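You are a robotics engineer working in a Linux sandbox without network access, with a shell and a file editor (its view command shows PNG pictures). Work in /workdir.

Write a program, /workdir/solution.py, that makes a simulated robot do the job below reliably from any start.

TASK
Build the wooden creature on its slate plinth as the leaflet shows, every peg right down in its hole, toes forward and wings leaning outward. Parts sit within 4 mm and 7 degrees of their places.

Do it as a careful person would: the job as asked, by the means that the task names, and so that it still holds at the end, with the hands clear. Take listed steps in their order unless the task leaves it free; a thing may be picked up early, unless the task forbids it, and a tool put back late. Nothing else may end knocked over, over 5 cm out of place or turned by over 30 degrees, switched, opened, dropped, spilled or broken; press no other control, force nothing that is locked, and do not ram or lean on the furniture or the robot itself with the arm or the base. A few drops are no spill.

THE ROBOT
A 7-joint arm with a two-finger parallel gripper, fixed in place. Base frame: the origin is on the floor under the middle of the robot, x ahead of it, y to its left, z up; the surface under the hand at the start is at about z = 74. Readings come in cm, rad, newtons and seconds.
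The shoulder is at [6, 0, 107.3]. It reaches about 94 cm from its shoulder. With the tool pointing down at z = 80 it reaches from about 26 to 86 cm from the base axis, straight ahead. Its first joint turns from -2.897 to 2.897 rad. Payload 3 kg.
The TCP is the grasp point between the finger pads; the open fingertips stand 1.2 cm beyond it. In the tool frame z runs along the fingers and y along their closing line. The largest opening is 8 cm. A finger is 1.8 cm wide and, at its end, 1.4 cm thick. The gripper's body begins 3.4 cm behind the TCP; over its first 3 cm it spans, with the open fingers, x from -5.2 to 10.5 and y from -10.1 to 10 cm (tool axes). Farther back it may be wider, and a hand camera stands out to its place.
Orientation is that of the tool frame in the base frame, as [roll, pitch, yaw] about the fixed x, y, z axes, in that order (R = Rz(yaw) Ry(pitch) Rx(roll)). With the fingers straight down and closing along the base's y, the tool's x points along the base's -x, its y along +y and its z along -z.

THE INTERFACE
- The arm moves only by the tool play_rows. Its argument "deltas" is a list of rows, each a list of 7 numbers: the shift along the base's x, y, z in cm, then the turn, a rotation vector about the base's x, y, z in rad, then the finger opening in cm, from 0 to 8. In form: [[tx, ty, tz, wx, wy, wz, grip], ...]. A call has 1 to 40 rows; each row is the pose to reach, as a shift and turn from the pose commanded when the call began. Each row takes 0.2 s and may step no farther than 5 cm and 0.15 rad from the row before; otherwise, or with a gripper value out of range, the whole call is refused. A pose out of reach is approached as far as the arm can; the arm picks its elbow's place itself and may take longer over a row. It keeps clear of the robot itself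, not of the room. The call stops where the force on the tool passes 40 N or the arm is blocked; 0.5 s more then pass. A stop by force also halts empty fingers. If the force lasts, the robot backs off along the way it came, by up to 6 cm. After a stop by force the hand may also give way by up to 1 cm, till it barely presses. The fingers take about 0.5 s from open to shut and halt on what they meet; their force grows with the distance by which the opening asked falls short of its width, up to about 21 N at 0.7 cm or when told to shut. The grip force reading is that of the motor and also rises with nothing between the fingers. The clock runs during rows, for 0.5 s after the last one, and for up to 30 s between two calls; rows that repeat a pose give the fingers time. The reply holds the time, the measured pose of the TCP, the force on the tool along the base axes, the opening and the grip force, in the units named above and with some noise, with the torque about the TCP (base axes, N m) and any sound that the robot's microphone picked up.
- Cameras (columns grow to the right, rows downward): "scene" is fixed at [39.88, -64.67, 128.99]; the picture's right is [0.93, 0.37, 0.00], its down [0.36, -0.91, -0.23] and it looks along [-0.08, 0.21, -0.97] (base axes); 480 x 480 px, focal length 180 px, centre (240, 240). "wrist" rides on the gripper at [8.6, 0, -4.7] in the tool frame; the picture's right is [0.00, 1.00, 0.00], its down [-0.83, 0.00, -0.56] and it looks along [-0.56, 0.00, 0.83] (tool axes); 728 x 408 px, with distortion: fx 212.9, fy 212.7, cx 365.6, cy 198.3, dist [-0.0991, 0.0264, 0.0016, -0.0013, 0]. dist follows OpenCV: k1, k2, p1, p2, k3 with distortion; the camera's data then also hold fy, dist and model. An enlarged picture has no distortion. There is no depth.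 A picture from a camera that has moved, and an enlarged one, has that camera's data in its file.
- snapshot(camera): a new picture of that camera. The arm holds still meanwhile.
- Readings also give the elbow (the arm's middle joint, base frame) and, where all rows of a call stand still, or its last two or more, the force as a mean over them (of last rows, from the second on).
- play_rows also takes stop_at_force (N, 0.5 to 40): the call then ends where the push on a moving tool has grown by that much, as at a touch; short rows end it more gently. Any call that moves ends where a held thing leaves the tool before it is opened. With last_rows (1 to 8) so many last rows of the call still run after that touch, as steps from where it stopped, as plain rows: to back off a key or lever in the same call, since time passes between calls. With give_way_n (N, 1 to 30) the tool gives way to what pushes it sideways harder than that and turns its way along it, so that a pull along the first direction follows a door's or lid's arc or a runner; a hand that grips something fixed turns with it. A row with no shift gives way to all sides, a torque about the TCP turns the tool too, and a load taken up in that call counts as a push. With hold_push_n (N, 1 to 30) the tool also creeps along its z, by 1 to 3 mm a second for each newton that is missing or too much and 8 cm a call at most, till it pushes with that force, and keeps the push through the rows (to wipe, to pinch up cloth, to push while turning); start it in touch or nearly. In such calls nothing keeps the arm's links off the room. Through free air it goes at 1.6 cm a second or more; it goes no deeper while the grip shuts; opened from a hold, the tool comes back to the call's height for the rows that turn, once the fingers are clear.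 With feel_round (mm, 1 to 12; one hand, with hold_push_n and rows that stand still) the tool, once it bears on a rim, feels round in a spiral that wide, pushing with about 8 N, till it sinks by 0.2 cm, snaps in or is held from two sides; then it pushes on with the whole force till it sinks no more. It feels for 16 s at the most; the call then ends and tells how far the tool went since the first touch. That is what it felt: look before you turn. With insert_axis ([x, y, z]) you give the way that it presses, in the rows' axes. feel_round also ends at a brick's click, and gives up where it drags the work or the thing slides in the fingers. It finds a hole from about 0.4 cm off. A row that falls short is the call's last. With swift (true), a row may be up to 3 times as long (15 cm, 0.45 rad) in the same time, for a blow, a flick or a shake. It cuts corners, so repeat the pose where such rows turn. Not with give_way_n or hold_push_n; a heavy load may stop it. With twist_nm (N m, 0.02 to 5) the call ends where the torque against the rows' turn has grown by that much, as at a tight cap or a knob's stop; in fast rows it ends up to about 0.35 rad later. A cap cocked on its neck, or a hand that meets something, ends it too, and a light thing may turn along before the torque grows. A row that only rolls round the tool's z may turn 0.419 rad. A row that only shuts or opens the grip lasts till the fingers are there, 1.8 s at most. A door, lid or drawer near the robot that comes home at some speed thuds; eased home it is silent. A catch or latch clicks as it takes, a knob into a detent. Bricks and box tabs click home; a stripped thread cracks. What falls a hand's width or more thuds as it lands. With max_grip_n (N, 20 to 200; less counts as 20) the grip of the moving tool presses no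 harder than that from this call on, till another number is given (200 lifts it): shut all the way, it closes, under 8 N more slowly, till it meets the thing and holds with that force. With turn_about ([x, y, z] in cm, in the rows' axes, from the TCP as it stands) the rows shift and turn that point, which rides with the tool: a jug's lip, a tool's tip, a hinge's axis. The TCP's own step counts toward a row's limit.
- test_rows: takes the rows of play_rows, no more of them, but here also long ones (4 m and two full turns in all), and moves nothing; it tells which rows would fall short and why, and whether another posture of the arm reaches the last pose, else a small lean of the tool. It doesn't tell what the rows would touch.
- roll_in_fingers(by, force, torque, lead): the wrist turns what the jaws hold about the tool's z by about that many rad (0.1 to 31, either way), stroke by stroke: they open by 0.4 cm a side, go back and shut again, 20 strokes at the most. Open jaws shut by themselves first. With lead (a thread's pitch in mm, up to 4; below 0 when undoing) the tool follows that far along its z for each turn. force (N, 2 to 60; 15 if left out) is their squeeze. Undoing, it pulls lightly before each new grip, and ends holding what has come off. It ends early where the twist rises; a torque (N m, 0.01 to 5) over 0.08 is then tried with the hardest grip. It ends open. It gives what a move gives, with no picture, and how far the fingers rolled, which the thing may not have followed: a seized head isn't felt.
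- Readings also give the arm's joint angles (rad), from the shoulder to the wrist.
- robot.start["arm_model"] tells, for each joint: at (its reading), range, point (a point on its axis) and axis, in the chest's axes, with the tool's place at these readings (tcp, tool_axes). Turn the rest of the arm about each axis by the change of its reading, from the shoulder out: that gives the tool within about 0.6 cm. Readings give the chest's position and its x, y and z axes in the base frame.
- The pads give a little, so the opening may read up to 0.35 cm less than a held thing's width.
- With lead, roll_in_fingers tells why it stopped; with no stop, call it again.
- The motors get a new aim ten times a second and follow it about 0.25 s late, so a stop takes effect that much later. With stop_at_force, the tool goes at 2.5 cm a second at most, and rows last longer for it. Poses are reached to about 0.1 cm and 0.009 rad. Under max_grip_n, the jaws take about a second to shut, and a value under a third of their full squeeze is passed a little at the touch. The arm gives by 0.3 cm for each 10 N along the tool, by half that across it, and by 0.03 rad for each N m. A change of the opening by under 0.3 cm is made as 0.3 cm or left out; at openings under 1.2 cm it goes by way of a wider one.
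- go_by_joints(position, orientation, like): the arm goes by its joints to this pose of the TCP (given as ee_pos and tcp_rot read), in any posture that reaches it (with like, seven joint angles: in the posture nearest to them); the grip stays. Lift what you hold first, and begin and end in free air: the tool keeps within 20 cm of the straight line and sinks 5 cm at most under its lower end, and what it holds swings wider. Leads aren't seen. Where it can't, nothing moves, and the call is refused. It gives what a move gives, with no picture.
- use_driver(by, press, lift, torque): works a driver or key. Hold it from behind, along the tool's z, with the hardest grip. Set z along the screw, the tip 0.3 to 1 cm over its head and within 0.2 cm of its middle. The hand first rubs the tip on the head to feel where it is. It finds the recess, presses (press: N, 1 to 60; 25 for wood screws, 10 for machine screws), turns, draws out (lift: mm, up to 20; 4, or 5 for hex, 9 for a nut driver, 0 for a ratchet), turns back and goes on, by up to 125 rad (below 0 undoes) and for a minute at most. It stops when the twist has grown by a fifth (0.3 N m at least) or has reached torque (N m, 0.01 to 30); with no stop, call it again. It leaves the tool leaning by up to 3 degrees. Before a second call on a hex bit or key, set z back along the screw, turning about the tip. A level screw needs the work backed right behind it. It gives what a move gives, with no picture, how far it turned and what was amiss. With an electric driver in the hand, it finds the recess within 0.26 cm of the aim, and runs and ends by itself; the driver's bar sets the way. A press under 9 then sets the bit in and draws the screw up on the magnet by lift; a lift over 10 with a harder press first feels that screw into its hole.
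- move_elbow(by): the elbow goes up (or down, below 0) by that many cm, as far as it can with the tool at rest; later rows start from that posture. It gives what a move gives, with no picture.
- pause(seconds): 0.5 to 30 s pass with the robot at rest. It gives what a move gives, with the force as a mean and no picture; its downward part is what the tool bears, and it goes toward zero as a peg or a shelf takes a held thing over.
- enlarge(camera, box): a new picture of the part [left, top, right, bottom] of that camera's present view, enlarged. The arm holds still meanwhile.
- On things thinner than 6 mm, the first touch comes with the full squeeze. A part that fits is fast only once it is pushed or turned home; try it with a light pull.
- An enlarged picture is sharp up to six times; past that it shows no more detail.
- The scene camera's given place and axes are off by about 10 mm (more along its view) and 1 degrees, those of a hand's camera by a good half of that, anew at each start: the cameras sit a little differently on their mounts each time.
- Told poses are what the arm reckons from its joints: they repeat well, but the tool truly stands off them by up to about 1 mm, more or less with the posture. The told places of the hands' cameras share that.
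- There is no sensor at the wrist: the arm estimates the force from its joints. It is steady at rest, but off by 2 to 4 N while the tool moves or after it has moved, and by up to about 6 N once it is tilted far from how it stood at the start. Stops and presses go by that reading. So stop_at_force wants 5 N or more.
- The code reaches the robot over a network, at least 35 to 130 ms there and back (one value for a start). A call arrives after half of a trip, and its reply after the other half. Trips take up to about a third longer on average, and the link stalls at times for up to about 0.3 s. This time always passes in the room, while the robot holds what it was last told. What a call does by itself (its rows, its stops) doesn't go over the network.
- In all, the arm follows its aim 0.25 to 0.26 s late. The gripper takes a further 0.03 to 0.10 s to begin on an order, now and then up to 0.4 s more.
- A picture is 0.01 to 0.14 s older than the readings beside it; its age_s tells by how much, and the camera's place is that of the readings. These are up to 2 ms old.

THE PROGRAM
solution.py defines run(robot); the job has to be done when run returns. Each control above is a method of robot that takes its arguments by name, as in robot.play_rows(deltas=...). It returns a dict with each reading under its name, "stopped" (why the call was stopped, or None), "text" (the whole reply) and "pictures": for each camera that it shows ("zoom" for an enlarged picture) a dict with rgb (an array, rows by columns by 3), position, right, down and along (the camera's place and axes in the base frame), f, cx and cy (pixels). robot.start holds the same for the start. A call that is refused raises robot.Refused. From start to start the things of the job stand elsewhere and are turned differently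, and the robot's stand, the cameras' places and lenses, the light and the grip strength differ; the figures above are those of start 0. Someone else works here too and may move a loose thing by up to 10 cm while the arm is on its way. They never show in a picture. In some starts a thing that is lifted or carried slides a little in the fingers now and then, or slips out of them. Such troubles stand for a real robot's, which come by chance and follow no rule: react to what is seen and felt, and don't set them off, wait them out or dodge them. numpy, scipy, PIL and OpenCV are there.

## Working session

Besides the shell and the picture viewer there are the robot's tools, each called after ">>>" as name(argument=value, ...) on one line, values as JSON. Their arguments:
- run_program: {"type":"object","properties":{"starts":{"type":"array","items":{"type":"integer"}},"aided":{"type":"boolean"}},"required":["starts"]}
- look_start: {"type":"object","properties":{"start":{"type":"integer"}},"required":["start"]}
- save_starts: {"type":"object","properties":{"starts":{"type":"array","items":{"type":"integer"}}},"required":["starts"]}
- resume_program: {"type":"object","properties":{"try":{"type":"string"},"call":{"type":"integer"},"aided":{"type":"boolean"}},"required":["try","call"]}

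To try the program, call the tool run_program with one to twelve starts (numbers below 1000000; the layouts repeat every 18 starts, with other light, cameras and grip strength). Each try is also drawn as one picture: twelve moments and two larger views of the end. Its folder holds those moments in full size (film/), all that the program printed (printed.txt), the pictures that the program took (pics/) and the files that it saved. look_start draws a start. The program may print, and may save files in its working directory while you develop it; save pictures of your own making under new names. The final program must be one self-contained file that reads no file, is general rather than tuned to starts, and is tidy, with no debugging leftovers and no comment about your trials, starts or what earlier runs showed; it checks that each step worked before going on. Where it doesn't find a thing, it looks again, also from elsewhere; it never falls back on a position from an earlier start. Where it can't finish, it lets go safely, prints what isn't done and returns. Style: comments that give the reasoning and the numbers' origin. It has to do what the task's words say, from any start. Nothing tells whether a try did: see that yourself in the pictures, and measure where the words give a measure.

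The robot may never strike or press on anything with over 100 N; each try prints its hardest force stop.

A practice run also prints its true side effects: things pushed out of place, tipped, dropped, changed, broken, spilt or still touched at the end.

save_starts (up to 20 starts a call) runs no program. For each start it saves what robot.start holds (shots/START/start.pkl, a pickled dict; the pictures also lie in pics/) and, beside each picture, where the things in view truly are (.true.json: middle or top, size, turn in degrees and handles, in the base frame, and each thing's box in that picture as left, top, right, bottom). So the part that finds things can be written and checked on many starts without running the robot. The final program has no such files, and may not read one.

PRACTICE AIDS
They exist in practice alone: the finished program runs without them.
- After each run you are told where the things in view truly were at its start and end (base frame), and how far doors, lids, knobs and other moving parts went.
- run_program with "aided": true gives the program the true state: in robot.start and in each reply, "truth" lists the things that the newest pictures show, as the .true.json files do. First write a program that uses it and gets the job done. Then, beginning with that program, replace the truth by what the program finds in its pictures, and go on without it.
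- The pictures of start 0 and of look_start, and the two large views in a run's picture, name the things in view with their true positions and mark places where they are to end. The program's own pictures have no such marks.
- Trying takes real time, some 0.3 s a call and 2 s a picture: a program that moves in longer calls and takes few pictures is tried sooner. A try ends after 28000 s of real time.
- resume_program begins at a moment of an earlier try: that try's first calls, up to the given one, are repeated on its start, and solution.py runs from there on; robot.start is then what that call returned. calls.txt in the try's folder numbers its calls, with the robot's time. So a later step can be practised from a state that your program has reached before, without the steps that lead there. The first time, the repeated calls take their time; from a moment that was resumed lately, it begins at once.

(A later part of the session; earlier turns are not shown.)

```bash
cd /workdir/dev/src && cat 30*.py
```

```text
# ---------------------------------------------------------------------------- pictures

def ramp(x, low, high):
    return np.clip((x - low) / (high - low), 0, 1)


def tint(rgb):
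    """Redness, blueness and lightness of colours that are scaled so that the grey mat reads 100."""
    r, g, b = np.moveaxis(np.log(np.maximum(rgb, 0) + 10), -1, 0)
    return r - g, b - g, (r + g + b) / 3 - np.log(110)


def likeness(colour, rgb):
    """From 0 to 1, how much pixels look like a paint. The ramps lie between the paints' measured tints."""
    red, blue, light = tint(rgb)
    if colour == "teal":
        return ramp(-red, 0.2, 0.45)
    if colour == "purple":
        return ramp(blue, 0.15, 0.35) * ramp(red, 0.03, 0.15)
    if colour == "yellow":
        return ramp(-blue, 0.6, 0.85) * ramp(-red, -0.42, -0.3)
    if colour == "orange":
        return ramp(red - blue, 0.95, 1.25) * ramp(red, 0.3, 0.42) * ramp(-blue - 0.7 * red, 0.0, 0.2)
    if colour == "red":
        return ramp(red, 0.65, 0.9)
    if colour in ("peg", "holder"):
        return ramp(red - blue, 0.15, 0.35) * ramp(-red, -0.9, -0.7) * ramp(-blue, 0.0, 0.1)
    if colour == "cream":
        return ramp(red - blue, 0.05, 0.14) * ramp(-red, -0.3, -0.2) * ramp(-blue, 0.0, 0.06)
    if colour == "grey":
        return ramp(-np.hypot(red, blue), -0.22, -0.1)
    return np.ones_like(light)


class View:
    """A picture as an ideal pinhole camera would have taken it, and that camera's pose."""

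    def __init__(self, picture, mount=np.eye(4), grey=(130, 130, 130), blockers=()):
        self.f, self.centre = picture["f"], np.array([picture["cx"], picture["cy"]]) - 0.5
        self.raw = picture["rgb"]
        if picture.get("dist") is not None:
            lens = np.array([[self.f, 0, self.centre[0]], [0, picture["fy"], self.centre[1]], [0, 0, 1]])
            ideal = lens.copy()
            ideal[1, 1] = self.f
            self.raw = cv2.undistort(self.raw, lens, np.asarray(picture["dist"], float), None, ideal)
        self.size = np.array(self.raw.shape[1::-1])
        axes = Rotation.from_matrix(np.c_[picture["right"], picture["down"], picture["along"]]).as_matrix()
        self.told = pose(picture["position"], axes)
        self.T = self.told @ mount
        self.blockers = list(blockers)      # the gripper, and what it holds
        self.balance(grey)

    def balance(self, grey):
        self.rgb = cv2.GaussianBlur(self.raw.astype(np.float32), (0, 0), 0.7) * (100 / np.float32(grey))
        self.masks = {}

    def project(self, points, T=None):
        """Pixels and depths."""
        T = self.T if T is None else T
        local = (points - T[:3, 3]) @ T[:3, :3]
        depth = np.maximum(local[..., 2], 0.5)
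        return self.centre + self.f * local[..., :2] / depth[..., None], depth

    def on_level(self, pixels, z):
        ray = np.insert((np.asarray(pixels) - self.centre) / self.f, 2, 1, axis=-1) @ self.T[:3, :3].T
        return self.T[:3, 3] + ray * ((z - self.T[2, 3]) / np.minimum(ray[..., 2:], -1e-3))

    def shows(self, pixels, border=2):
        return np.all((pixels > border) & (pixels < self.size - 1 - border), axis=-1)

    def sample(self, pixels, image=None):
        pixels = pixels.astype(np.float32)
        return cv2.remap(self.rgb if image is None else image, pixels[..., 0], pixels[..., 1],
                         cv2.INTER_LINEAR, borderMode=cv2.BORDER_REPLICATE)

    def mask(self, colour):
        if colour not in self.masks:
            like = likeness(colour, self.rgb)
            if colour == "cream":   # its hue is nearly the table's, but it holds more blue than what is around it
                size = int(2.2 * self.f / (self.T[2, 3] - TABLE)) | 1
                blue = cv2.GaussianBlur(np.log(self.rgb[..., 2] + 10), (0, 0), 1)
                like *= ramp(cv2.morphologyEx(blue, cv2.MORPH_TOPHAT, np.ones((size, size))), 0.07, 0.17)
            self.masks[colour] = like.astype(np.float32)
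        return self.masks[colour]

    def paint(self, shape):
        return self.mask(shape.colour) + (self.mask("orange") if shape is TAIL else 0)

    def outlines(self, shape, T):
        """The outlines of the shape's colours in the picture, the far ones first."""
        seen = sorted(((*self.project(carry(T, corners)), colour) for corners, colour in shape.patches),
                      key=lambda patch: -patch[1].mean())
        return [(cv2.convexHull(pixels.astype(np.float32))[:, 0], colour) for pixels, _, colour in seen]

    def covered(self, things, margin=0, bare=True):
        """The pixels that these things take up; without bare, only those with the things' main paint."""
        image = np.zeros(self.raw.shape[:2], np.uint8)
        for thing in things:
            for outline, colour in self.outlines(thing.shape, thing.T):
                cv2.fillConvexPoly(image, np.round(outline).astype(np.int32), int(bare or colour not in ("peg", "pale")))
        return cv2.dilate(image, np.ones((2 * margin + 1,) * 2)) > 0


# ---------------------------------------------------------------------------- fitting models to edges

def in_the_way(view, shape, T, others):
    """Those of the other things that may hide a part of the shape."""
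    eye, middle = view.T[:3, 3], carry(T, shape.middle)
    sight = middle - eye
    return [other for other in [*view.blockers, *others] if np.linalg.norm(
        other.middle - eye - sight * np.clip((other.middle - eye) @ sight / (sight @ sight), 0, 1)
    ) < shape.radius + other.shape.radius]


def visible_edges(view, shape, T, others=()):
    """The edge samples that the view should show: their numbers, their places, and the way outward."""
    s = shape.samples
    eye = carry(inverse(T), view.T[:3, 3])
    sight = unit(eye - s["at"])
    f1, f2 = (s["n1"] * sight).sum(1), (s["n2"] * sight).sum(1)
    outline = s["kind"] == Shape.OUTLINE
    k = np.flatnonzero(np.where(outline, f1 * f2 < 0, f1 > 0.2) & (np.abs((s["along"] * sight).sum(1)) < 0.95))
    k = k[view.shows(view.project(carry(T, s["at"][k]))[0], 6)]
    k = k[~shape.hides(eye, s["at"][k])]
    n1, n2, kind = s["n1"][k], s["n2"][k], s["kind"][k, None]
    out = unit(np.cross(s["along"][k], sight[k]))
    out *= np.sign((out * np.where(kind == Shape.OUTLINE, n1 + n2, n2)).sum(1))[:, None]
    # A rounded edge stands back from the sharp one by its radius times this.
    back = ((n1 + n2) * out).sum(1) / np.maximum(1 + (n1 * n2).sum(1), 0.3) - 1
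    at = s["at"][k] - out * (s["rounding"][k] * np.maximum(back, 0))[:, None]
    clear = np.ones(len(k), bool)
    for other in in_the_way(view, shape, T, others):
        into = inverse(other.T)
        clear &= ~other.shape.hides(carry(into, view.T[:3, 3]), carry(into @ T, at + 0.3 * sight[k]), -0.03)
    return k[clear], at[clear], out[clear]


def match_edges(view, shape, T, reach, others=()):
    """Searches across each visible edge, up to reach cm either way, for its image.

    Gives the samples' numbers and own places, the pixels found, the search directions and weights.
    """
    k, at, out = visible_edges(view, shape, T, others)
    if len(k) == 0:
        return k, at, np.zeros((0, 2)), np.zeros((0, 2)), np.zeros(0)
    s = shape.samples
    u, depth = view.project(carry(T, at))
    along = unit(view.project(carry(T, at + 0.01 * s["along"][k]))[0] - u)
    normal = np.c_[along[:, 1], -along[:, 0]]
    normal *= np.sign((normal * (view.project(carry(T, at + 0.01 * out))[0] - u)).sum(1))[:, None]
    span = max(reach * view.f / np.median(depth), 1.5)
    step = max(0.75, span / 16)
    half = int(np.ceil(span / step))
    offsets = np.arange(-half - 4, half + 5) * step
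    line = u[:, None] + offsets[None, :, None] * normal[:, None]
    rgb = sum(view.sample(line + t * along[:, None]) for t in (-1.5, 0, 1.5)) / 3
    red, blue, light = tint(rgb)

    def jump(x, d):
        return x[:, 4 + d:x.shape[1] - 4 + d] - x[:, 4 - d:x.shape[1] - 4 - d]

    kind, colour = s["kind"][k, None], s["colour"][k]
    # Shadows change lightness alone, so along outlines a change of hue counts for more.
    strength = np.where(kind == Shape.RIM, np.maximum(-jump(light, 2), 0),
                        np.sqrt(jump(red, 2) ** 2 + jump(blue, 2) ** 2 + 0.3 * jump(light, 2) ** 2))
    like = np.ones(light.shape)
    for c in set(colour):
        like[colour == c] = likeness(c, rgb[colour == c])
    painted = (colour != "any")[:, None] & (kind != Shape.RIM)
    fits = np.where(painted, (0.1 + 0.9 * like[:, :-8]) * (1 - 0.65 * like[:, 8:]), 0.5)
    score = strength / (strength + 0.12) * fits
    best = (score * np.exp(-0.4 * (offsets[4:-4] / span) ** 2) * (1 + 0.1 * np.log(strength + 0.01))).argmax(1)
    # Blur mixes the two sides' colours, so the edge lies at the centre of the change in plain RGB.
    rows = np.arange(len(k))[:, None]
    near = rgb[rows, best[:, None] + np.arange(9)]
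    slope = np.maximum((np.diff(near, axis=1) * unit(near[:, 6] - near[:, 2])[:, None]).sum(2), 0) ** 2
    slope *= np.exp(-0.5 * ((np.arange(8) - 3.5) / 2.5) ** 2)
    found = offsets[best + 4] + step * (slope @ (np.arange(8) - 3.5)) / (slope.sum(1) + 1e-6)
    return k, at, u + found[:, None] * normal, normal, ramp(score[rows[:, 0], best], 0.05, 0.3)


def fit(shape, T, views, others=(), reaches=(0.5, 0.3, 0.15, 0.1), spread=(1, 1, 1, 0.3, 0.3, 0.3), prior=None,
        frame=None, floor=None):
    """Moves a model until its edges lie on those of the views; gives its pose and the share that agrees.

    spread says how far it may be from the prior pose: shifts of the frame's origin and turns about
    it, in the frame's axes (if left out, the model's middle with the base's axes). floor gives the
    height under points, for a thing that lies loose.
    """
    prior = T if prior is None else prior
    frame = pose(carry(prior, shape.middle)) if frame is None else frame
    axes, pivot = frame[:3, :3], carry(inverse(prior), frame[:3, 3])
    stiffness = 1 / np.square(spread)
    agree = 0.0
    for reach in reaches:
        matches = [(v, *match_edges(v, shape, T, reach, others)[1:]) for v in views]
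        if sum(len(m[1]) for m in matches) < 10:
            return T, 0.0
        for _ in range(5):
            rows, errors, weights, pixels = [], [], [], []
            for view, at, found, normal, weight in matches:
                X = carry(T, at)
                u, depth = view.project(X)
                g = np.c_[normal, -(normal * (u - view.centre)).sum(1) / view.f] @ view.T[:3, :3].T
                rows.append(np.c_[g @ axes, np.cross(X - carry(T, pivot), g) @ axes])
                errors.append((normal * (found - u)).sum(1) * depth / view.f)
                weights.append(weight)
                pixels.append(depth / view.f)
            J, e, w = np.vstack(rows), np.concatenate(errors), np.concatenate(weights)
            # Neighbouring samples share their errors, so each counts as good to 0.7 mm only.
            robust = w / (1 + (e / max(0.3 * reach, 0.03)) ** 2) ** 2 / 0.07 ** 2
            gone = np.r_[(carry(T, pivot) - frame[:3, 3]) @ axes, turn_vector(T[:3, :3] @ prior[:3, :3].T) @ axes]
            normal_matrix, pull = J.T @ (robust[:, None] * J) + np.diag(stiffness), J.T @ (robust * e) - stiffness * gone
            if floor:
                X = carry(T, shape.corners)
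                gaps = X[:, 2] - floor(X)
                low = gaps < gaps.min() + 0.05
                row = np.r_[axes[2], np.cross(X[low].mean(0) - carry(T, pivot), EZ) @ axes]
                weight = 300 / (1 + (max(gaps.min(), 0) / 0.3) ** 2) ** 2      # it may lie on something else
                normal_matrix, pull = normal_matrix + weight * np.outer(row, row), pull - weight * gaps.min() * row
            x = np.linalg.solve(normal_matrix, pull)
            T = shifted(turned_about(T, turn(axes @ x[3:]), carry(T, pivot)), axes @ x[:3])
        agree = float(np.mean((w > 0.3) & (np.abs(e) < 0.045 + 0.5 * np.concatenate(pixels))))
    return T, agree


def paint_share(shape, T, views, others):
    """How well the shape's paint fills its outline (three quarters count as all) and ends there."""
    within, around = [], []
    for view in views:
        depth = view.project(carry(T, shape.middle))[1]
        near = [other for other in in_the_way(view, shape, T, others) if other.shape.name != "holder"]
        hidden = view.covered([other for other in near if view.project(other.middle)[1] < depth])
        whole = [view.covered([Thing(shape, T), *near * beside], int(margin * view.f / depth) + 1)
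                 for beside, margin in ((0, 0.7), (1, 0.1))]
        within.append(view.paint(shape)[view.covered([Thing(shape, T)], bare=False) & ~hidden])
        around.append(view.paint(shape)[whole[0] & ~whole[1]])
    within, around = (np.concatenate([*shares, [0]]).mean() for shares in (within, around))
    return min(1, within / (0.55 if shape is HORN else 0.75)) * (1 - around)


def overlap(a, b):
    """Whether a good part of one thing lies inside the other."""
    for one, other in ((a, b), (b, a)):
        if np.linalg.norm(one.middle - other.middle) < one.shape.radius + other.shape.radius:
            points = carry(inverse(other.T) @ one.T, one.shape.skin(0.4))
            if np.mean(np.any([(points @ p[:, :3].T + p[:, 3]).max(1) < 0.15 for p in other.shape.planes], 0)) > 0.2:
                return True
    return False


# ---------------------------------------------------------------------------- finding things

def best_match(features, templates, angles):
    """Slides turned templates over feature maps of the same scale; gives score, row, column and angle.

    Each template is a function of the template's own x and y in cells; its weights add up to zero.
    """
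    best = (-np.inf, 0, 0, 0)
    for angle in angles:
        score = sum(cv2.filter2D(feature.astype(np.float32), -1, template(angle).astype(np.float32))
                    for feature, template in zip(features, templates))
        best = max(best, (score.max(), *np.unravel_index(score.argmax(), score.shape), angle))
    return best


def contrast(inside, around, cell, half):
    """A template that takes the mean over some rectangles less the mean over the rest of others."""
    grid = np.stack(np.meshgrid(*[np.arange(-round(half / cell), round(half / cell) + 1) * cell] * 2, indexing="ij"), -1)

    def template(angle):
        x, y = np.moveaxis(grid @ turn(angle * EZ)[:2, :2], -1, 0)
        first, second = (np.any([(x > a) & (x < b) & (y > c) & (y < d) for a, b, c, d in boxes], 0)
                         for boxes in (inside, around))
        return first / first.sum() - (second & ~first) / (second & ~first).sum()
    return template


def from_above(view, T, cell, half):
    """The picture laid onto the level square around T; gives its tints and the cells' places."""
    steps = np.arange(-half, half + cell / 2, cell)
    places = carry(T, np.stack(np.broadcast_arrays(steps[:, None], steps, 0.0), -1))
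    pixels, depth = view.project(places)
    seen = view.shows(pixels) & (depth > 1)
    return [np.where(seen, t, np.median(t[seen]) if seen.any() else 0) for t in tint(view.sample(pixels))], places


def find_board(view):
    """The mat is less warm in hue than the table around it and has teal things on it; the plinth is darker."""
    (red, blue, light), places = from_above(view, pose((40, 0, MAT)), 1.0, 90)
    mat, plinth = (*BOARD_X, *BOARD_Y), (-8.5, 8.5, -4.8, 4.8)
    middling = ramp(blue - red - np.median(blue - red), 0.08, 0.25) * ramp(np.median(light) - light, -0.7, -0.4)
    dark = np.minimum(cv2.medianBlur(light.astype(np.float32), 5) - cv2.blur(light, (25, 25)), 0).clip(-0.3)
    score, i, j, angle = best_match((middling + 4 * ramp(-red, 0.25, 0.45), -dark),
                                    (contrast([mat], [(-43, 43, -25, 13)], 1.0, 50),
                                     contrast([plinth], [(-12, 12, -9, 7.5)], 1.0, 50)), np.radians(np.arange(0, 360, 3)))
    return pose(places[i, j], turn(angle * EZ)), score


def find_plinth(view, near, within):
    """Looks for the four dark holes, up to some cm from where they are expected."""
    (_, _, light), places = from_above(view, near, 0.15, within + 6)
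    holes = [(x - l / 2, x + l / 2, y - 0.54, y + 0.54) for x, l in ((4, 1.08), (-3.4, 1.68)) for y in (-1.5, 1.5)]
    dark = np.minimum(cv2.morphologyEx(light, cv2.MORPH_BLACKHAT, np.ones((15, 15))), 0.5)
    score, i, j, angle = best_match([dark], [contrast(holes, [(-6, 6.5, -3.3, 3.3)], 0.15, 7.5)], np.arange(-7, 8) * 0.035)
    return pose(places[i, j], near[:3, :3] @ turn(angle * EZ)), score


def calibrate(views, plinth, mount, reach):
    """The camera's true mount and the plinth's pose that together explain all views of the plinth."""
    matches = [match_edges(view, PLINTH, T, reach, others)[1:] for view, T, others in views]

    def unpack(x):
        return pose(x[:3], turn(x[3:6])), pose(x[6:9], turn(x[9] * EZ))

    def misfit(x):
        mount, plinth = unpack(x)
        errors = []
        for (view, _, _), (at, found, normal, weight) in zip(views, matches):
            pixels, depth = view.project(carry(plinth, at), view.told @ mount)
            errors.append(((found - pixels) * normal).sum(1) * depth / view.f * weight)
        # Weak priors: the mount is off by about 6 mm and 0.6 degrees, and the plinth stands on the mat.
        return np.concatenate([*errors, 0.1 * x[:3], 6 * x[3:6], [3 * (x[8] - MAT - PLINTH_HEIGHT)]])

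    start = np.r_[mount[:3, 3], turn_vector(mount[:3, :3]), plinth[:3, 3], heading(plinth)]
    rough = least_squares(misfit, start, loss="soft_l1", f_scale=0.2).x
    return unpack(least_squares(misfit, rough, loss="cauchy", f_scale=0.06).x)


def silhouette_guesses(view, shape, spot, floor):
    """For each way the shape may lie near the spot, the poses whose outline matches the paint best, with scores."""
    centre, depth = view.project(spot)
    scale = 6 * depth / view.f                      # 6 pixels to the cm are enough for this
    half = int(6 * (1.5 * shape.radius + 2))
    crop = np.array([[scale, 0, half - scale * centre[0]], [0, scale, half - scale * centre[1]]])
    paint, peg = (cv2.warpAffine(cv2.blur(mask, (max(1, round(1 / scale)),) * 2), crop, (2 * half + 1,) * 2)
                  for mask in (view.paint(shape), view.mask("peg")))
    guesses = []
    for down in shape.rests:
        lying = turn_onto(down, -EZ)
        best = []
        for yaw in np.arange(24) * np.pi / 12:
            R = turn(yaw * EZ) @ lying
            T = pose(spot - R @ shape.middle, R)
            T[2, 3] += floor - carry(T, shape.corners)[:, 2].min()
            outlines = [(outline * scale, colour) for outline, colour in view.outlines(shape, T)]
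            corners = np.vstack([outline for outline, _ in outlines])
            corner, size = corners.min(0) - 4, np.ceil(np.ptp(corners, axis=0)).astype(int) + 9
            if size.max() > 2 * half:
                continue
            image = np.zeros(size[::-1], np.uint8)
            for outline, colour in outlines:
                cv2.fillConvexPoly(image, np.round(16 * (outline - corner)).astype(np.int32),
                                   {"peg": 1, "pale": 3}.get(colour, 2), shift=4)
            inside, pegs = image == 2, image == 1
            if inside.sum() < 20:
                continue
            ring = (cv2.dilate(image, np.ones((7, 7))) > 0) & ~inside
            score = cv2.matchTemplate(paint, np.float32(inside / inside.sum() - ring / ring.sum()), cv2.TM_CCORR)
            if pegs.sum() > 10:
                score += 0.15 * (cv2.matchTemplate(peg, np.float32(pegs / pegs.sum()), cv2.TM_CCORR) - 0.7)
            _, top, _, place = cv2.minMaxLoc(score)
            middle = carry(T, shape.middle)
            moved = view.project(middle)[0] + (np.array(place) - crop[:, 2] - corner) / scale
            best.append((top, shifted(T, view.on_level(moved, middle[2]) - middle)))
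        peaks = [g for g, before, after in zip(best, best[-1:] + best, best[1:] + best[:1])
                 if g[0] >= max(before[0], after[0])]
        guesses += sorted(peaks, key=lambda g: -g[0])[:3]
    return guesses
```

```bash
cd /workdir/dev/src && cat 40*.py 50*.py
```

```text
# ---------------------------------------------------------------------------- room to move

class Heights:
    """How high things stand on and around the board, widened by several margins.

    The hand always comes from above, so all that is under a thing's top counts as taken.
    """
    CELL, LOW, SIZE = 0.125, np.array([-70.0, -55.0]), np.array([1120, 880])
    MARGINS = np.array([0.1, 0.25, 0.5, 0.9, 1.5, 2.2])
    ARM_MARGINS = np.array([0.5, 1.5, 3.0])
    UPWARD = 0.7                # heights are better known than places, so they get less of the margin

    def __init__(self, board, things, under=None):
        self.board, self.into = board, inverse(board)
        if under is None:
            self.layers = np.zeros((len(self.MARGINS), *self.SIZE), np.float32)
            self.layers += (TABLE - MAT + self.UPWARD * self.MARGINS)[:, None, None]
        else:
            self.layers = under.layers.copy()
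        for thing in things:
            for (corners, _), planes in zip(thing.shape.pieces, thing.shape.planes):
                T = self.into @ thing.T
                self._add(carry(T, corners), planes @ inverse(T))

    def plus(self, things):
        return Heights(self.board, things, self)

    def _add(self, corners, planes):
        low, high = (np.clip((v - self.LOW) / self.CELL, 0, self.SIZE).astype(int)
                     for v in (corners.min(0)[:2] - 2.5, corners.max(0)[:2] + 2.5))
        if np.any(high <= low):
            return
        x, y = (self.LOW[i] + (np.arange(low[i], high[i]) + 0.5) * self.CELL for i in (0, 1))
        top, bottom = np.full((len(x), len(y)), corners[:, 2].max()), -np.inf
        for a, b, c, d in planes:
            z = -(a * x[:, None] + b * y + d - 0.01) / (c if abs(c) > 1e-4 else 1e-4)
            top, bottom = (np.minimum(top, z), bottom) if c > -1e-4 else (top, np.maximum(bottom, z))
        top = np.where((top > bottom) & (top > corners[:, 2].min()), top, -99).astype(np.float32)
        for layer, margin in zip(self.layers, self.MARGINS):
            disc = cv2.getStructuringElement(cv2.MORPH_ELLIPSE, (2 * round(margin / self.CELL) + 1,) * 2)
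            patch = layer[low[0]:high[0], low[1]:high[1]]
            np.maximum(patch, cv2.dilate(top, disc) + self.UPWARD * margin, out=patch)

    def _cells(self, local):
        i, j = (np.clip((local[..., k] - float(self.LOW[k])) / self.CELL, 0, int(self.SIZE[k]) - 1).astype(np.int32) for k in (0, 1))
        return i * int(self.SIZE[1]) + j

    def top(self, points, layer=0):
        """The height of what stands at these places, or within that layer's margin of them."""
        cells = self._cells(carry(self.into, points))
        return self.layers[layer].ravel()[cells] - self.UPWARD * self.MARGINS[layer] + self.board[2, 3]

    def room(self, poses, points):
        """For each pose, the widest margin that all the points keep; 0 if they keep none."""
        poses, points = np.float32(self.into @ np.asarray(poses)), np.float32(points)
        kept = np.full(len(poses), len(self.MARGINS))
        for some in (points[::12], points):     # a few points rule out most poses, and fast
            free = np.flatnonzero(kept)
            local = poses[free, :3, :3] @ some.T + poses[free, :3, 3:]
            cells, z = self._cells(np.moveaxis(local, 1, -1)), local[:, 2]
            for k, layer in enumerate(self.layers):
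                clear = (z > layer.ravel()[cells]).all(1) & (kept[free] > k)
                kept[free[~clear]] = k
                free, cells, z = free[clear], cells[clear], z[clear]
        return np.r_[0, self.MARGINS][kept]

    def balls(self):
        """On a 1 cm grid, how low the middle of one of the arm's balls may come, for each of ARM_MARGINS."""
        tops = self.layers[0].reshape(self.SIZE[0] // 8, 8, -1, 8).max((1, 3))
        lows = []
        for radius in Kinematics.BALL + self.ARM_MARGINS:
            x, y = np.mgrid[-int(radius):int(radius) + 1, -int(radius):int(radius) + 1]
            squared = radius ** 2 - x ** 2 - y ** 2
            lows.append(grey_dilation(tops, footprint=squared > 0, structure=np.sqrt(np.abs(squared))))
        return np.array(lows)

    def arm_room(self, centres):
        """For each posture, how many of the margins all of its balls keep."""
        local = carry(self.into, centres)
        i, j = np.moveaxis(np.clip((local[..., :2] - self.LOW).astype(int), 0, self.SIZE // 8 - 1), -1, 0)
        return (local[..., 2] > self.balls[:, i, j]).all(-1).sum(0)

    def gripper_room(self, poses, opening):
        """The hand's body is sampled coarsely, so 0.4 cm of its margin do not count."""
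        fingers = np.vstack([carry(F, FINGER.skin(0.4)) for F in finger_poses(opening)])
        room = self.room(poses, fingers)
        free = np.flatnonzero(room)
        room[free] = np.clip(self.room(np.asarray(poses)[free], HAND.skin(1.2)) - 0.4, 0, room[free])
        return room


class Kinematics:
    """The arm's model, to tell beforehand how well it reaches a pose."""
    SHOULDER = np.array([6.0, 0.0, 107.3])
    BALL = 5.3                  # the links are covered with balls of this radius
    # The forearm's balls, back from the wrist and to the left: it bends round the wrist on that side.
    FOREARM = np.array([(38, 0), (32, 0), (26, 0), (21, 0.5), (16, 1.5), (16, 4.5), (11, 3), (11, 6), (5.5, 4.5),
                        (5.5, 7.5), (0, -1), (0, 4.5), (0, 8.5)])

    def __init__(self, start):
        model, axes, chest = start["arm_model"], np.array(start["chest axes"]).T, np.array(start["chest position"])
        self.at, (self.low, self.high) = np.array(model["at"]), np.array(model["range"]).T.copy()
        self.low[3] = 0.45      # here the elbow is stretched; beyond, it would bend the other way
        self.points, self.axes = np.array(model["point"]) @ axes.T + chest, unit(np.array(model["axis"]) @ axes.T)
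        self.tool = pose(axes @ model["tcp"] + chest, Rotation.from_matrix(axes @ np.array(model["tool_axes"]).T).as_matrix())
        self.cross = np.array([np.cross(np.eye(3), axis) for axis in self.axes])
        _, _, (points,), (axes,) = self.forward(np.array([(0, 0.5, 0, 1.7, 0, 0.9, 0)]))
        self.back, self.left = np.sign(axes[4] @ (points[3] - points[4])), np.sign(axes[5] @ EY)

    def forward(self, q):
        """For many postures: the tool's place and axes, and the joints' points and axes."""
        R, t, points, axes = np.tile(np.eye(3), (len(q), 1, 1)), np.zeros((len(q), 3)), [], []
        for point, axis, K, angle in zip(self.points, self.axes, self.cross, (q - self.at).T[..., None, None]):
            points.append(R @ point + t)
            axes.append(R @ axis)
            R = R @ (np.eye(3) + np.sin(angle) * K + (1 - np.cos(angle)) * (K @ K))
            t = points[-1] - R @ point
        return R @ self.tool[:3, 3] + t, R @ self.tool[:3, :3], np.stack(points, 1), np.stack(axes, 1)

    def solve(self, poses, q, steps, elbow_up=False):
        """Goes from the postures q by the least joint motion, as the robot does; also tells which got there."""
        for step in range(steps + 1):
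            p, R, points, axes = self.forward(q)
            turns = turn_vector(poses[:, :3, :3] @ R.transpose(0, 2, 1))
            error = np.c_[(poses[:, :3, 3] - p) / 30, turns][..., None]     # 30 cm count as much as a radian
            if step == steps or not elbow_up and np.abs(error).max() < 1e-3:
                break
            J = np.concatenate([np.cross(axes, p[:, None] - points) / 30, axes], 2).transpose(0, 2, 1)
            ease = np.zeros((len(q), 7, 1))
            if elbow_up and step < steps - 3:
                ease[:, :3, 0] = 0.1 * np.cross(axes[:, :3], points[:, 3:4] - points[:, :3])[..., 2]
            JT = J.transpose(0, 2, 1)
            inverted = JT @ np.linalg.inv(J @ JT + 1e-4 * np.eye(6))
            move = (inverted @ error + np.clip(ease - inverted @ (J @ ease), -0.2, 0.2))[..., 0]
            move *= 0.5 / np.maximum(np.abs(move).max(1), 0.5)[:, None]
            q = np.clip(q + move, self.low + 0.08, self.high - 0.08)
        return q, np.linalg.norm(error[..., 0], axis=1) < 0.005

    def strain(self, q, heights):
        """How near postures come to the joints' limits and the links to things; infinite where they would touch."""
        p, R, points, axes = self.forward(q)
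        forearm = points[:, None, 4] + (self.FOREARM * (self.back, self.left)) @ axes[:, 4:6]
        wrist = p[:, None] - np.array([[17], [21], [25]]) * R[:, None, :, 2]
        near = np.array([np.inf, 1.5, 0.4, 0])[heights.arm_room(np.concatenate([forearm, wrist], 1))]
        tight = np.maximum(0, 0.5 - np.minimum(q - self.low, self.high - q))
        return near + 6 * (tight ** 2).sum(1) + 0.12 * q[:, 4] ** 2

    def reach(self, poses, heights):
        """The easiest posture with the elbow up for each pose, out of three ways to set the wrist, and its strain."""
        poses, wrists = np.asarray(poses), np.array([(0, 0.9), (1.5, 0.9), (-1.5, 0.9)])
        many, (twist, bend) = np.repeat(poses, len(wrists), 0), np.tile(wrists, (len(poses), 1)).T
        azimuth = np.arctan2(many[:, 1, 3], many[:, 0, 3] - self.SHOULDER[0])
        q = np.tile([0, 0.5, 0, 1.7, 0, 0, (self.low[6] + self.high[6]) / 2], (len(many), 1))
        q[:, 0], q[:, 4], q[:, 5] = azimuth, twist, bend
        _, R, _, axes = self.forward(q)
        q[:, 6] += (turn_vector(many[:, :3, :3] @ R.transpose(0, 2, 1)) * axes[:, 6]).sum(1).clip(-2.6, 2.6)
        q, there = self.solve(many, q, 20, elbow_up=True)
        strain = np.where(there, self.strain(q, heights), np.inf).reshape(len(poses), -1)
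        return q.reshape(len(poses), -1, 7)[np.arange(len(poses)), strain.argmin(1)], strain.min(1)


# ---------------------------------------------------------------------------- grasps

GAP = 0.3                       # each finger passes a part by at least this much


class Grasps:
    """All the ways to hold a part: the tool's poses in the part's frame, with widths and costs."""

    def __init__(self, shape):
        skin, found = shape.skin(0.12), []
        for pinch, (centre, line, cost) in enumerate(shape.pinches):
            across = (skin - centre) @ line
            near = np.linalg.norm(np.cross(skin - centre, line), axis=1) < 0.35
            low, high = across[near].min(), across[near].max()
            centre, width = centre + line * (low + high) / 2, high - low
            first = unit(np.cross(line, np.cross(line, EZ if abs(line[2]) < 0.9 else EY)))
            for step in range(48):
                approach = turn(line * step * np.pi / 24) @ first
                for side in (1, -1):
                    T = pose(centre, np.c_[np.cross(side * line, approach), side * line, approach])
                    found += [(T @ pose(shift), width, cost + poor, pinch, (pinch, step, side))
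                              for shift, poor in self._pad_places(carry(inverse(T), skin), width)]
        poses, widths, costs, pinches, ways = zip(*found)
        self.poses, self.widths, self.pinches = np.array(poses), np.array(widths), np.array(pinches)
        self.ways = np.unique(ways, axis=0, return_inverse=True)[1].ravel()     # grasps that differ by a shift only
        # A push on the peg tries to turn the part about the closing line, which only friction resists.
        lever = np.abs((np.cross(self.poses[:, :3, 3], EZ) * self.poses[:, :3, 1]).sum(1))
        self.costs, self.levers = np.array(costs), lever

    @staticmethod
    def _pad_places(skin, width):
        """Places of the pads about a pinch, with how poor their hold is there."""
        x, y, z = skin.T
        out = np.abs(y) - width / 2
        faces = [skin[(out > -0.09) & (side * y > 0)] for side in (1, -1)]
        proud, wide, high = skin[out > 0.07], skin[out > GAP - 0.1], skin[z < -2.9 + 0.3]
        for dx, dz in itertools.product((0, 0.25, -0.25, 0.5, -0.5, 0.75, -0.75), (0.0, -0.35, -0.6, -0.8, -1.0)):
            def under_pad(points, margin, back=PAD_Z[0]):
                return ((np.abs(points[:, 0] - dx) < PAD_X + margin) & (points[:, 2] - dz < PAD_Z[1] + margin)
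                        & (points[:, 2] - dz > back - margin))
            rise, aside = dz - high[:, 2], high[:, 0] - dx
            if (under_pad(proud, 0.08).any() or under_pad(wide, 0.08, -9).any()
                    or np.any((rise > 2.9) & (np.abs(aside) < 2.5) | (rise > 3.8) & (aside > -5.7))):
                continue
            # The pads' corners count less: there the hold depends on how well the part was located.
            area = min(under_pad(f, 0).sum() + under_pad(f, -0.2).sum() for f in faces) * 0.12 ** 2 / 2
            if area > 0.2:
                yield (dx, 0, dz), 0.5 / area + 0.3 * np.hypot(dx, dz + 0.35)


grasps_of = functools.lru_cache(maxsize=None)(Grasps)


class Station:
    """A pose of a part, where it is or is to be, with the cost of each grasp there."""

    def __init__(self, shape, T, heights, kinematics, into=None):
        """into is the thing that takes the part's peg here."""
        self.T, self.into, grasps = T, into, grasps_of(shape)
        # A horn is round, so it can be taken, and set in, turned any way about its axis.
        spins = [pose(R=turn(EZ * a)) for a in np.arange(24 if shape is HORN else 1) * np.pi / 12]
        tools = np.stack([T @ spin @ grasps.poses for spin in spins])
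        tilt = np.arccos(np.clip(-tools[..., 2, 2], -1, 1))
        roll = np.abs(tools[..., 2, 1])
        costs = np.where((tilt < 1.6) & (roll < 0.55), 0.6 * tilt ** 2 + 2 * roll ** 2, np.inf)
        for width in np.unique(grasps.widths):
            chosen = np.nonzero(np.isfinite(costs) & (grasps.widths == width))
            room = np.full(len(chosen[0]), np.inf)
            for back in (0, 1.5, 4):
                free = room > 0
                backed = tools[chosen][free] @ pose((0, 0, -back))
                room[free] = np.minimum(room[free], heights.gripper_room(backed, width + 2 * GAP))
            costs[chosen] += np.where(room > 0, 0.1 / np.maximum(room, 0.01), np.inf)
        spin, grasp = np.nonzero(np.isfinite(costs))
        if len(grasp):
            _, first, same = np.unique(spin * len(grasps.ways) + grasps.ways[grasp], return_index=True, return_inverse=True)
            lowest = tools[spin[first], grasp[first]].copy()
            lowest[:, 2, 3] -= 0.3
            costs[spin, grasp] += kinematics.reach(lowest, heights)[1][same]
        self.tools, self.costs = tools[costs.argmin(0), np.arange(costs.shape[1])], costs.min(0)


def best_grasp(shape, here, there):
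    """The cheapest grasp that suits both stations: its cost, with that of one more move, and its number."""
    grasps = grasps_of(shape)
    costs = 2.5 + grasps.costs + here.costs + there.costs + (0.4 * grasps.levers if there.into else 0)
    return costs.min(), costs.argmin()


def best_route(shape, here, goal, stops, straight=True):
    """The cheapest way to the goal, by way of stops or, if allowed, straight: its cost, first grasp and first station."""
    rest = {stop: best_grasp(shape, stop, goal)[0] for stop in stops}
    for _ in range(2):
        rest = {stop: min([rest[stop]] + [best_grasp(shape, stop, on)[0] + rest[on] for on in stops if rest[on] < rest[stop]])
                for stop in stops}
    rest[goal] = 0 if straight else np.inf
    moves = [(*best_grasp(shape, here, there), there) for there in rest]
    return min(((cost + rest[there], grasp, there) for cost, grasp, there in moves), key=lambda move: move[0])


# ---------------------------------------------------------------------------- moving the arm

DOWN = np.diag([-1.0, 1.0, -1.0])       # fingers down; the wrist camera is on the robot's side and looks outward


def radial(point):
    return np.arctan2(point[1], point[0] - Kinematics.SHOULDER[0])


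def glide(A, B, extra=0):
    """The straight way between two poses, as a function of its share; extra adds full turns of the wrist."""
    swing = turn_onto(A[:3, 2], B[:3, 2])
    roll = turn_vector(A[:3, :3].T @ swing.T @ B[:3, :3])[2]
    roll -= 2 * np.pi * np.sign(roll) * extra
    swing = turn_vector(swing)

    def way(t):
        return pose(A[:3, 3] + t * (B[:3, 3] - A[:3, 3]), turn(t * swing) @ A[:3, :3] @ turn(t * roll * EZ))
    way.length, way.angle = apart(A, B)[0], np.hypot(np.linalg.norm(swing), roll)
    return way


def stepped(ways, length, angle, eased=False):
    """Poses along the ways, no farther apart than length and angle."""
    poses = []
    for way in ways:
        n = int(np.ceil(max(way.length / length, way.angle / angle) * (1.25 if eased else 1)))
        t = np.arange(1, n + 1) / max(n, 1)
        poses += map(way, t - np.sin(2 * np.pi * t) / (8 * np.pi) if eased else t)
        poses += [way(1)] * (eased and n > 0)       # the arm lags, so it would cut the corner without this
    return poses


class Arm:
    def __init__(self, robot):
        self.robot, self.kinematics = robot, Kinematics(robot.start)
        self.grip = min(robot.start["opening"], 8)
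        self.load = None        # what is held: a Thing whose pose is in the tool frame
        self.note(robot.start)

    def note(self, reply):
        self.T = pose(reply["ee_pos"], Rotation.from_euler("xyz", reply["tcp_rot"]).as_matrix())
        self.q, self.force = np.array(reply["joint angles"]), np.array(reply["wrist_force"])
        self.opening, self.stopped = reply["opening"], reply["stopped"]

    def rows(self, poses):
        """Rows count from the measured pose, so that each call makes up for what the last fell short by."""
        return [[*map(float, P[:3, 3] - self.T[:3, 3]), *map(float, turn_vector(P[:3, :3] @ self.T[:3, :3].T)),
                 float(self.grip)] for P in poses]

    def play(self, poses, **options):
        """Goes through the poses; tells whether it got to the end without a stop."""
        while poses:
            count = next((k for k, P in enumerate(poses) if k == 40 or apart(P, self.T)[1] > 2.8), len(poses))
            self.note(self.robot.play_rows(deltas=self.rows(poses[:count]), **options))
            if self.stopped or apart(self.T, poses[count - 1])[0] > 1:
                return False
            poses = poses[count:]
        return True

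    def move(self, T, step=2.0, **options):
        return self.play(stepped([glide(self.T, T)], step, 0.1) or [T], **options)

    def settle(self, T, point=(0, 0, 0)):
        """Brings a point of the tool to where T puts it. The joints stick within about 0.5 mm of their aim."""
        for _ in range(4):
            miss = carry(T, point) - carry(self.T, point)
            if apart(self.T, T)[1] > 0.012:
                self.move(T)
            elif np.linalg.norm(miss) > 0.04:
                self.move(shifted(self.T, 0.75 * miss))

        self.grip = np.clip(opening, 0, 8)
        self.play([self.T] * 2)

    def room(self, poses, heights):
        room = heights.gripper_room(poses, self.opening if self.load else max(self.grip, self.opening))
        if self.load:
            room = np.minimum(room, heights.room(poses, carry(self.load.T, self.load.shape.skin(0.4))))
        return room

    def follow(self, q, ways):
        """The postures that the arm will pass through on the ways; None if it gets stuck."""
        postures = [q]
        for P in stepped(ways, 4, 0.25):
            (q,), (there,) = self.kinematics.solve(P[None], q[None], 6)
            if not there:
                return None
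            postures.append(q)
        return np.array(postures)

    def plan_way(self, goal, heights, then, extra):
        """Up, across and down, no higher than needed. Gives a cost, the three ways, and whether to raise the elbow."""
        start, kinematics = self.T, self.kinematics
        ends = np.clip(self.room([start, goal], heights).min(), 0.5, 1.5)
        hanging = np.vstack([HAND.corners, FINGER.corners] + [carry(load.T, load.shape.corners) for load in [self.load] if load])
        onward = [glide(A, B) for A, B in zip([goal, *then], then)]
        for rise in (0, 2, 4, 6, 8, 10, 13, 16, 19, 22, 26, 30):
            z = min(start[2, 3], goal[2, 3]) + rise
            corners = [shifted(T, EZ * max(0, z - T[2, 3])) for T in (start, goal)]
            ways = [glide(start, corners[0]), glide(*corners, extra), glide(corners[1], goal)]
            # A long way leads above all loose parts (7 cm), for one may have been moved since it was seen.
            if ways[1].length > 15 and min(carry(T, hanging)[:, 2].min() for T in corners) < MAT + 7.5:
                continue
            if self.room([corners[0]] + stepped(ways[1:2], 1.5, 0.1), heights).min() < (1.5 if rise else ends):
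                continue
            up = self.follow(self.q, ways[:1])
            across = None if up is None or ways[1].angle > 5.8 else self.follow(up[-1], ways[1:2])
            if across is None:
                return None
            if not np.isfinite(kinematics.strain(across, heights).max()):
                continue
            # The elbow drifts aside as the arm moves about. Raised, it is where the planning takes it to be.
            (raised,), (fine,) = kinematics.solve(corners[1][None], across[-1:], 16, elbow_up=True)
            options = []
            for q, effort in [(across[-1], 0.3 * abs(raised[2] - across[-1, 2])), (raised, 0.06)][:1 + fine]:
                down = self.follow(q, ways[2:] + onward)
                if down is not None:
                    strains = kinematics.strain(np.vstack([(q + across[-1]) / 2, down]), heights)
                    options.append(((strains.max() + strains[-1]) / 2 + effort + 0.2 * ways[1].angle, ways, q is raised))
            return min(options, key=lambda option: option[0], default=None)
        return None

    def in_reach(self, poses):
        """The robot's own verdict."""
        poses = poses[::-1][::len(poses) // 38 + 1][::-1]
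        return not poses or "fall short" not in self.robot.test_rows(deltas=self.rows(poses))["text"]

    def run_along(self, ways, onward=()):
        if not self.in_reach(stepped([*ways, *onward], 8, 0.4)):
            return False
        if not self.play(stepped(ways, 3.0 if self.load else 4.5, 0.14, eased=True)):
            raise Trouble(f"the arm was stopped on its way ({self.stopped})")
        return True

    def go_by_rows(self, goal, heights, then=()):
        """Tries the wrist's turn both ways round; then are poses that have to be in reach afterwards."""
        options = []
        for extra in (0, 1):
            if not options or options[0][0] > 1.5:
                options += filter(None, [self.plan_way(goal, heights, then, extra)])
        cost, ways, raise_elbow = min(options, key=lambda option: option[0], default=(np.inf, None, None))
        if not np.isfinite(cost):
            return False
        onward = [glide(A, B) for A, B in zip([goal, *then], then)]
        if not raise_elbow:
            return self.run_along(ways, onward)
        if not self.run_along(ways[:2]):
            return False
        before = self.q, self.T  # DEV
        self.note(self.robot.move_elbow(by=30))
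        log("    elbow", np.round([before[0][2], self.q[2], self.kinematics.solve(self.T[None], before[0][None], 16, True)[0][0, 2]], 2), np.round(apart(before[1], self.T), 2), self.stopped or "")  # DEV
        down = self.follow(self.q, ways[2:] + onward)
        return (down is not None and np.isfinite(self.kinematics.strain(down, heights).max())
                and self.run_along(ways[2:], onward))

    def travel(self, goal, heights, then=()):
        """Goes to the goal, if need be by way of a change of posture high above the things."""
        if self.go_by_rows(goal, heights, then):
            return
        # Going by the joints may stray 20 cm sideways and 5 cm down, so it is done high up and near the robot.
        def aloft(T):
            return [pose(Kinematics.SHOULDER + radius * level(radial(T[:3, 3])) + 5 * EZ, T[:3, :3]) for radius in (55, 45, 65)]

        log("    by joints")  # DEV
        if not any(self.go_by_rows(T, heights) for T in aloft(self.T)):
            raise Trouble("there is no way up")
        posture = self.kinematics.reach([[goal, *then][-1]], heights)[0][0]
        for T in aloft(goal):
            corner = shifted(goal, (T[2, 3] - goal[2, 3]) * EZ)
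            back = self.follow(posture, [glide(goal, corner), glide(corner, T)])
            try:
                self.note(self.robot.go_by_joints(
                    position=T[:3, 3].tolist(), orientation=Rotation.from_matrix(T[:3, :3]).as_euler("xyz").tolist(),
                    like=(posture if back is None else back[-1]).tolist()))
            except self.robot.Refused:
                continue
            if self.go_by_rows(goal, heights, then):
                return
        raise Trouble("the arm finds no way there")

    def blockers(self):
        return [Thing(PALM, self.T)] + [Thing(FINGER, self.T @ F) for F in finger_poses(self.opening)]


class Camera:
    """The wrist camera, with its true mount and its colour balance."""

    def __init__(self, arm):
        self.arm, self.lens = arm, arm.robot.start["pictures"]["wrist"]
        self.told = inverse(arm.T) @ View(self.lens).told
        self.mount, self.grey = np.eye(4), np.full(3, 130.0)

    def shoot(self, target, field):
        """An enlarged picture of field cm to all sides of the target."""
        lens, (height, width) = self.lens, self.lens["rgb"].shape[:2]
        x, y, depth = carry(inverse(self.arm.T @ self.told @ self.mount), target)
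        off = np.array([x, y]) / depth
        off *= 1 + lens["dist"][0] * (off @ off) + lens["dist"][1] * (off @ off) ** 2
        half = np.clip(lens["f"] * field / depth, height / 12, height / 2) * np.array([width / height, 1])
        centre = np.clip(lens["f"] * off + (lens["cx"], lens["cy"]), half, (width, height) - half)
        reply = self.arm.robot.enlarge(camera="wrist", box=np.r_[centre - half, centre + half].round(1).tolist())
        return View(reply["pictures"]["zoom"], self.mount, self.grey, self.arm.blockers())

    def stand(self, target, sight, distance, R):
        """The tool's pose, turned as R, from which the camera sees the target along sight."""
        return pose(target - distance * sight - R @ (self.told @ self.mount)[:3, 3], R)

    def look(self, target, sight, distance, field, heights, turns=None):
        """Sees the target along sight, with as little turning as may be; None if it can't be done."""
        if turns is None:
            turns = [self.arm.T[:3, :3]] + [turn((radial(target) + yaw) * EZ) @ turn(pitch * EY) @ DOWN
                                            for yaw in np.arange(-3, 5) * np.pi / 4 for pitch in (0, -0.35, 0.35)]
        seen = [sight @ R @ self.told[:3, :3] for R in turns]
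        # The fingers fill the lower third of the picture.
        stands = [self.stand(target, sight, distance + more, R) for R, (x, y, z) in zip(turns, seen)
                  if abs(x) < 0.8 * z and -0.62 * z < y < 0.05 * z for more in (0, 4)]
        stands = [T for T, room in zip(stands, self.arm.room(stands, heights) if stands else ()) if room >= 1.5]
        if not stands:
            return None
        costs = self.arm.kinematics.reach(stands, heights)[1] + [
            0.8 * apart(T, self.arm.T)[1] + 0.1 * np.linalg.norm((T @ self.told)[:3, 3] - target) for T in stands]
        for k in np.argsort(costs)[:3]:
            try:
                if np.isfinite(costs[k]):
                    self.arm.travel(stands[k], heights)
                    return self.shoot(target, field)
            except Trouble:
                pass
        return None


def slanting(azimuth, tilt):
    """A line of sight that leans from straight down toward the azimuth."""
    return np.sin(tilt) * level(azimuth) - np.cos(tilt) * EZ
```

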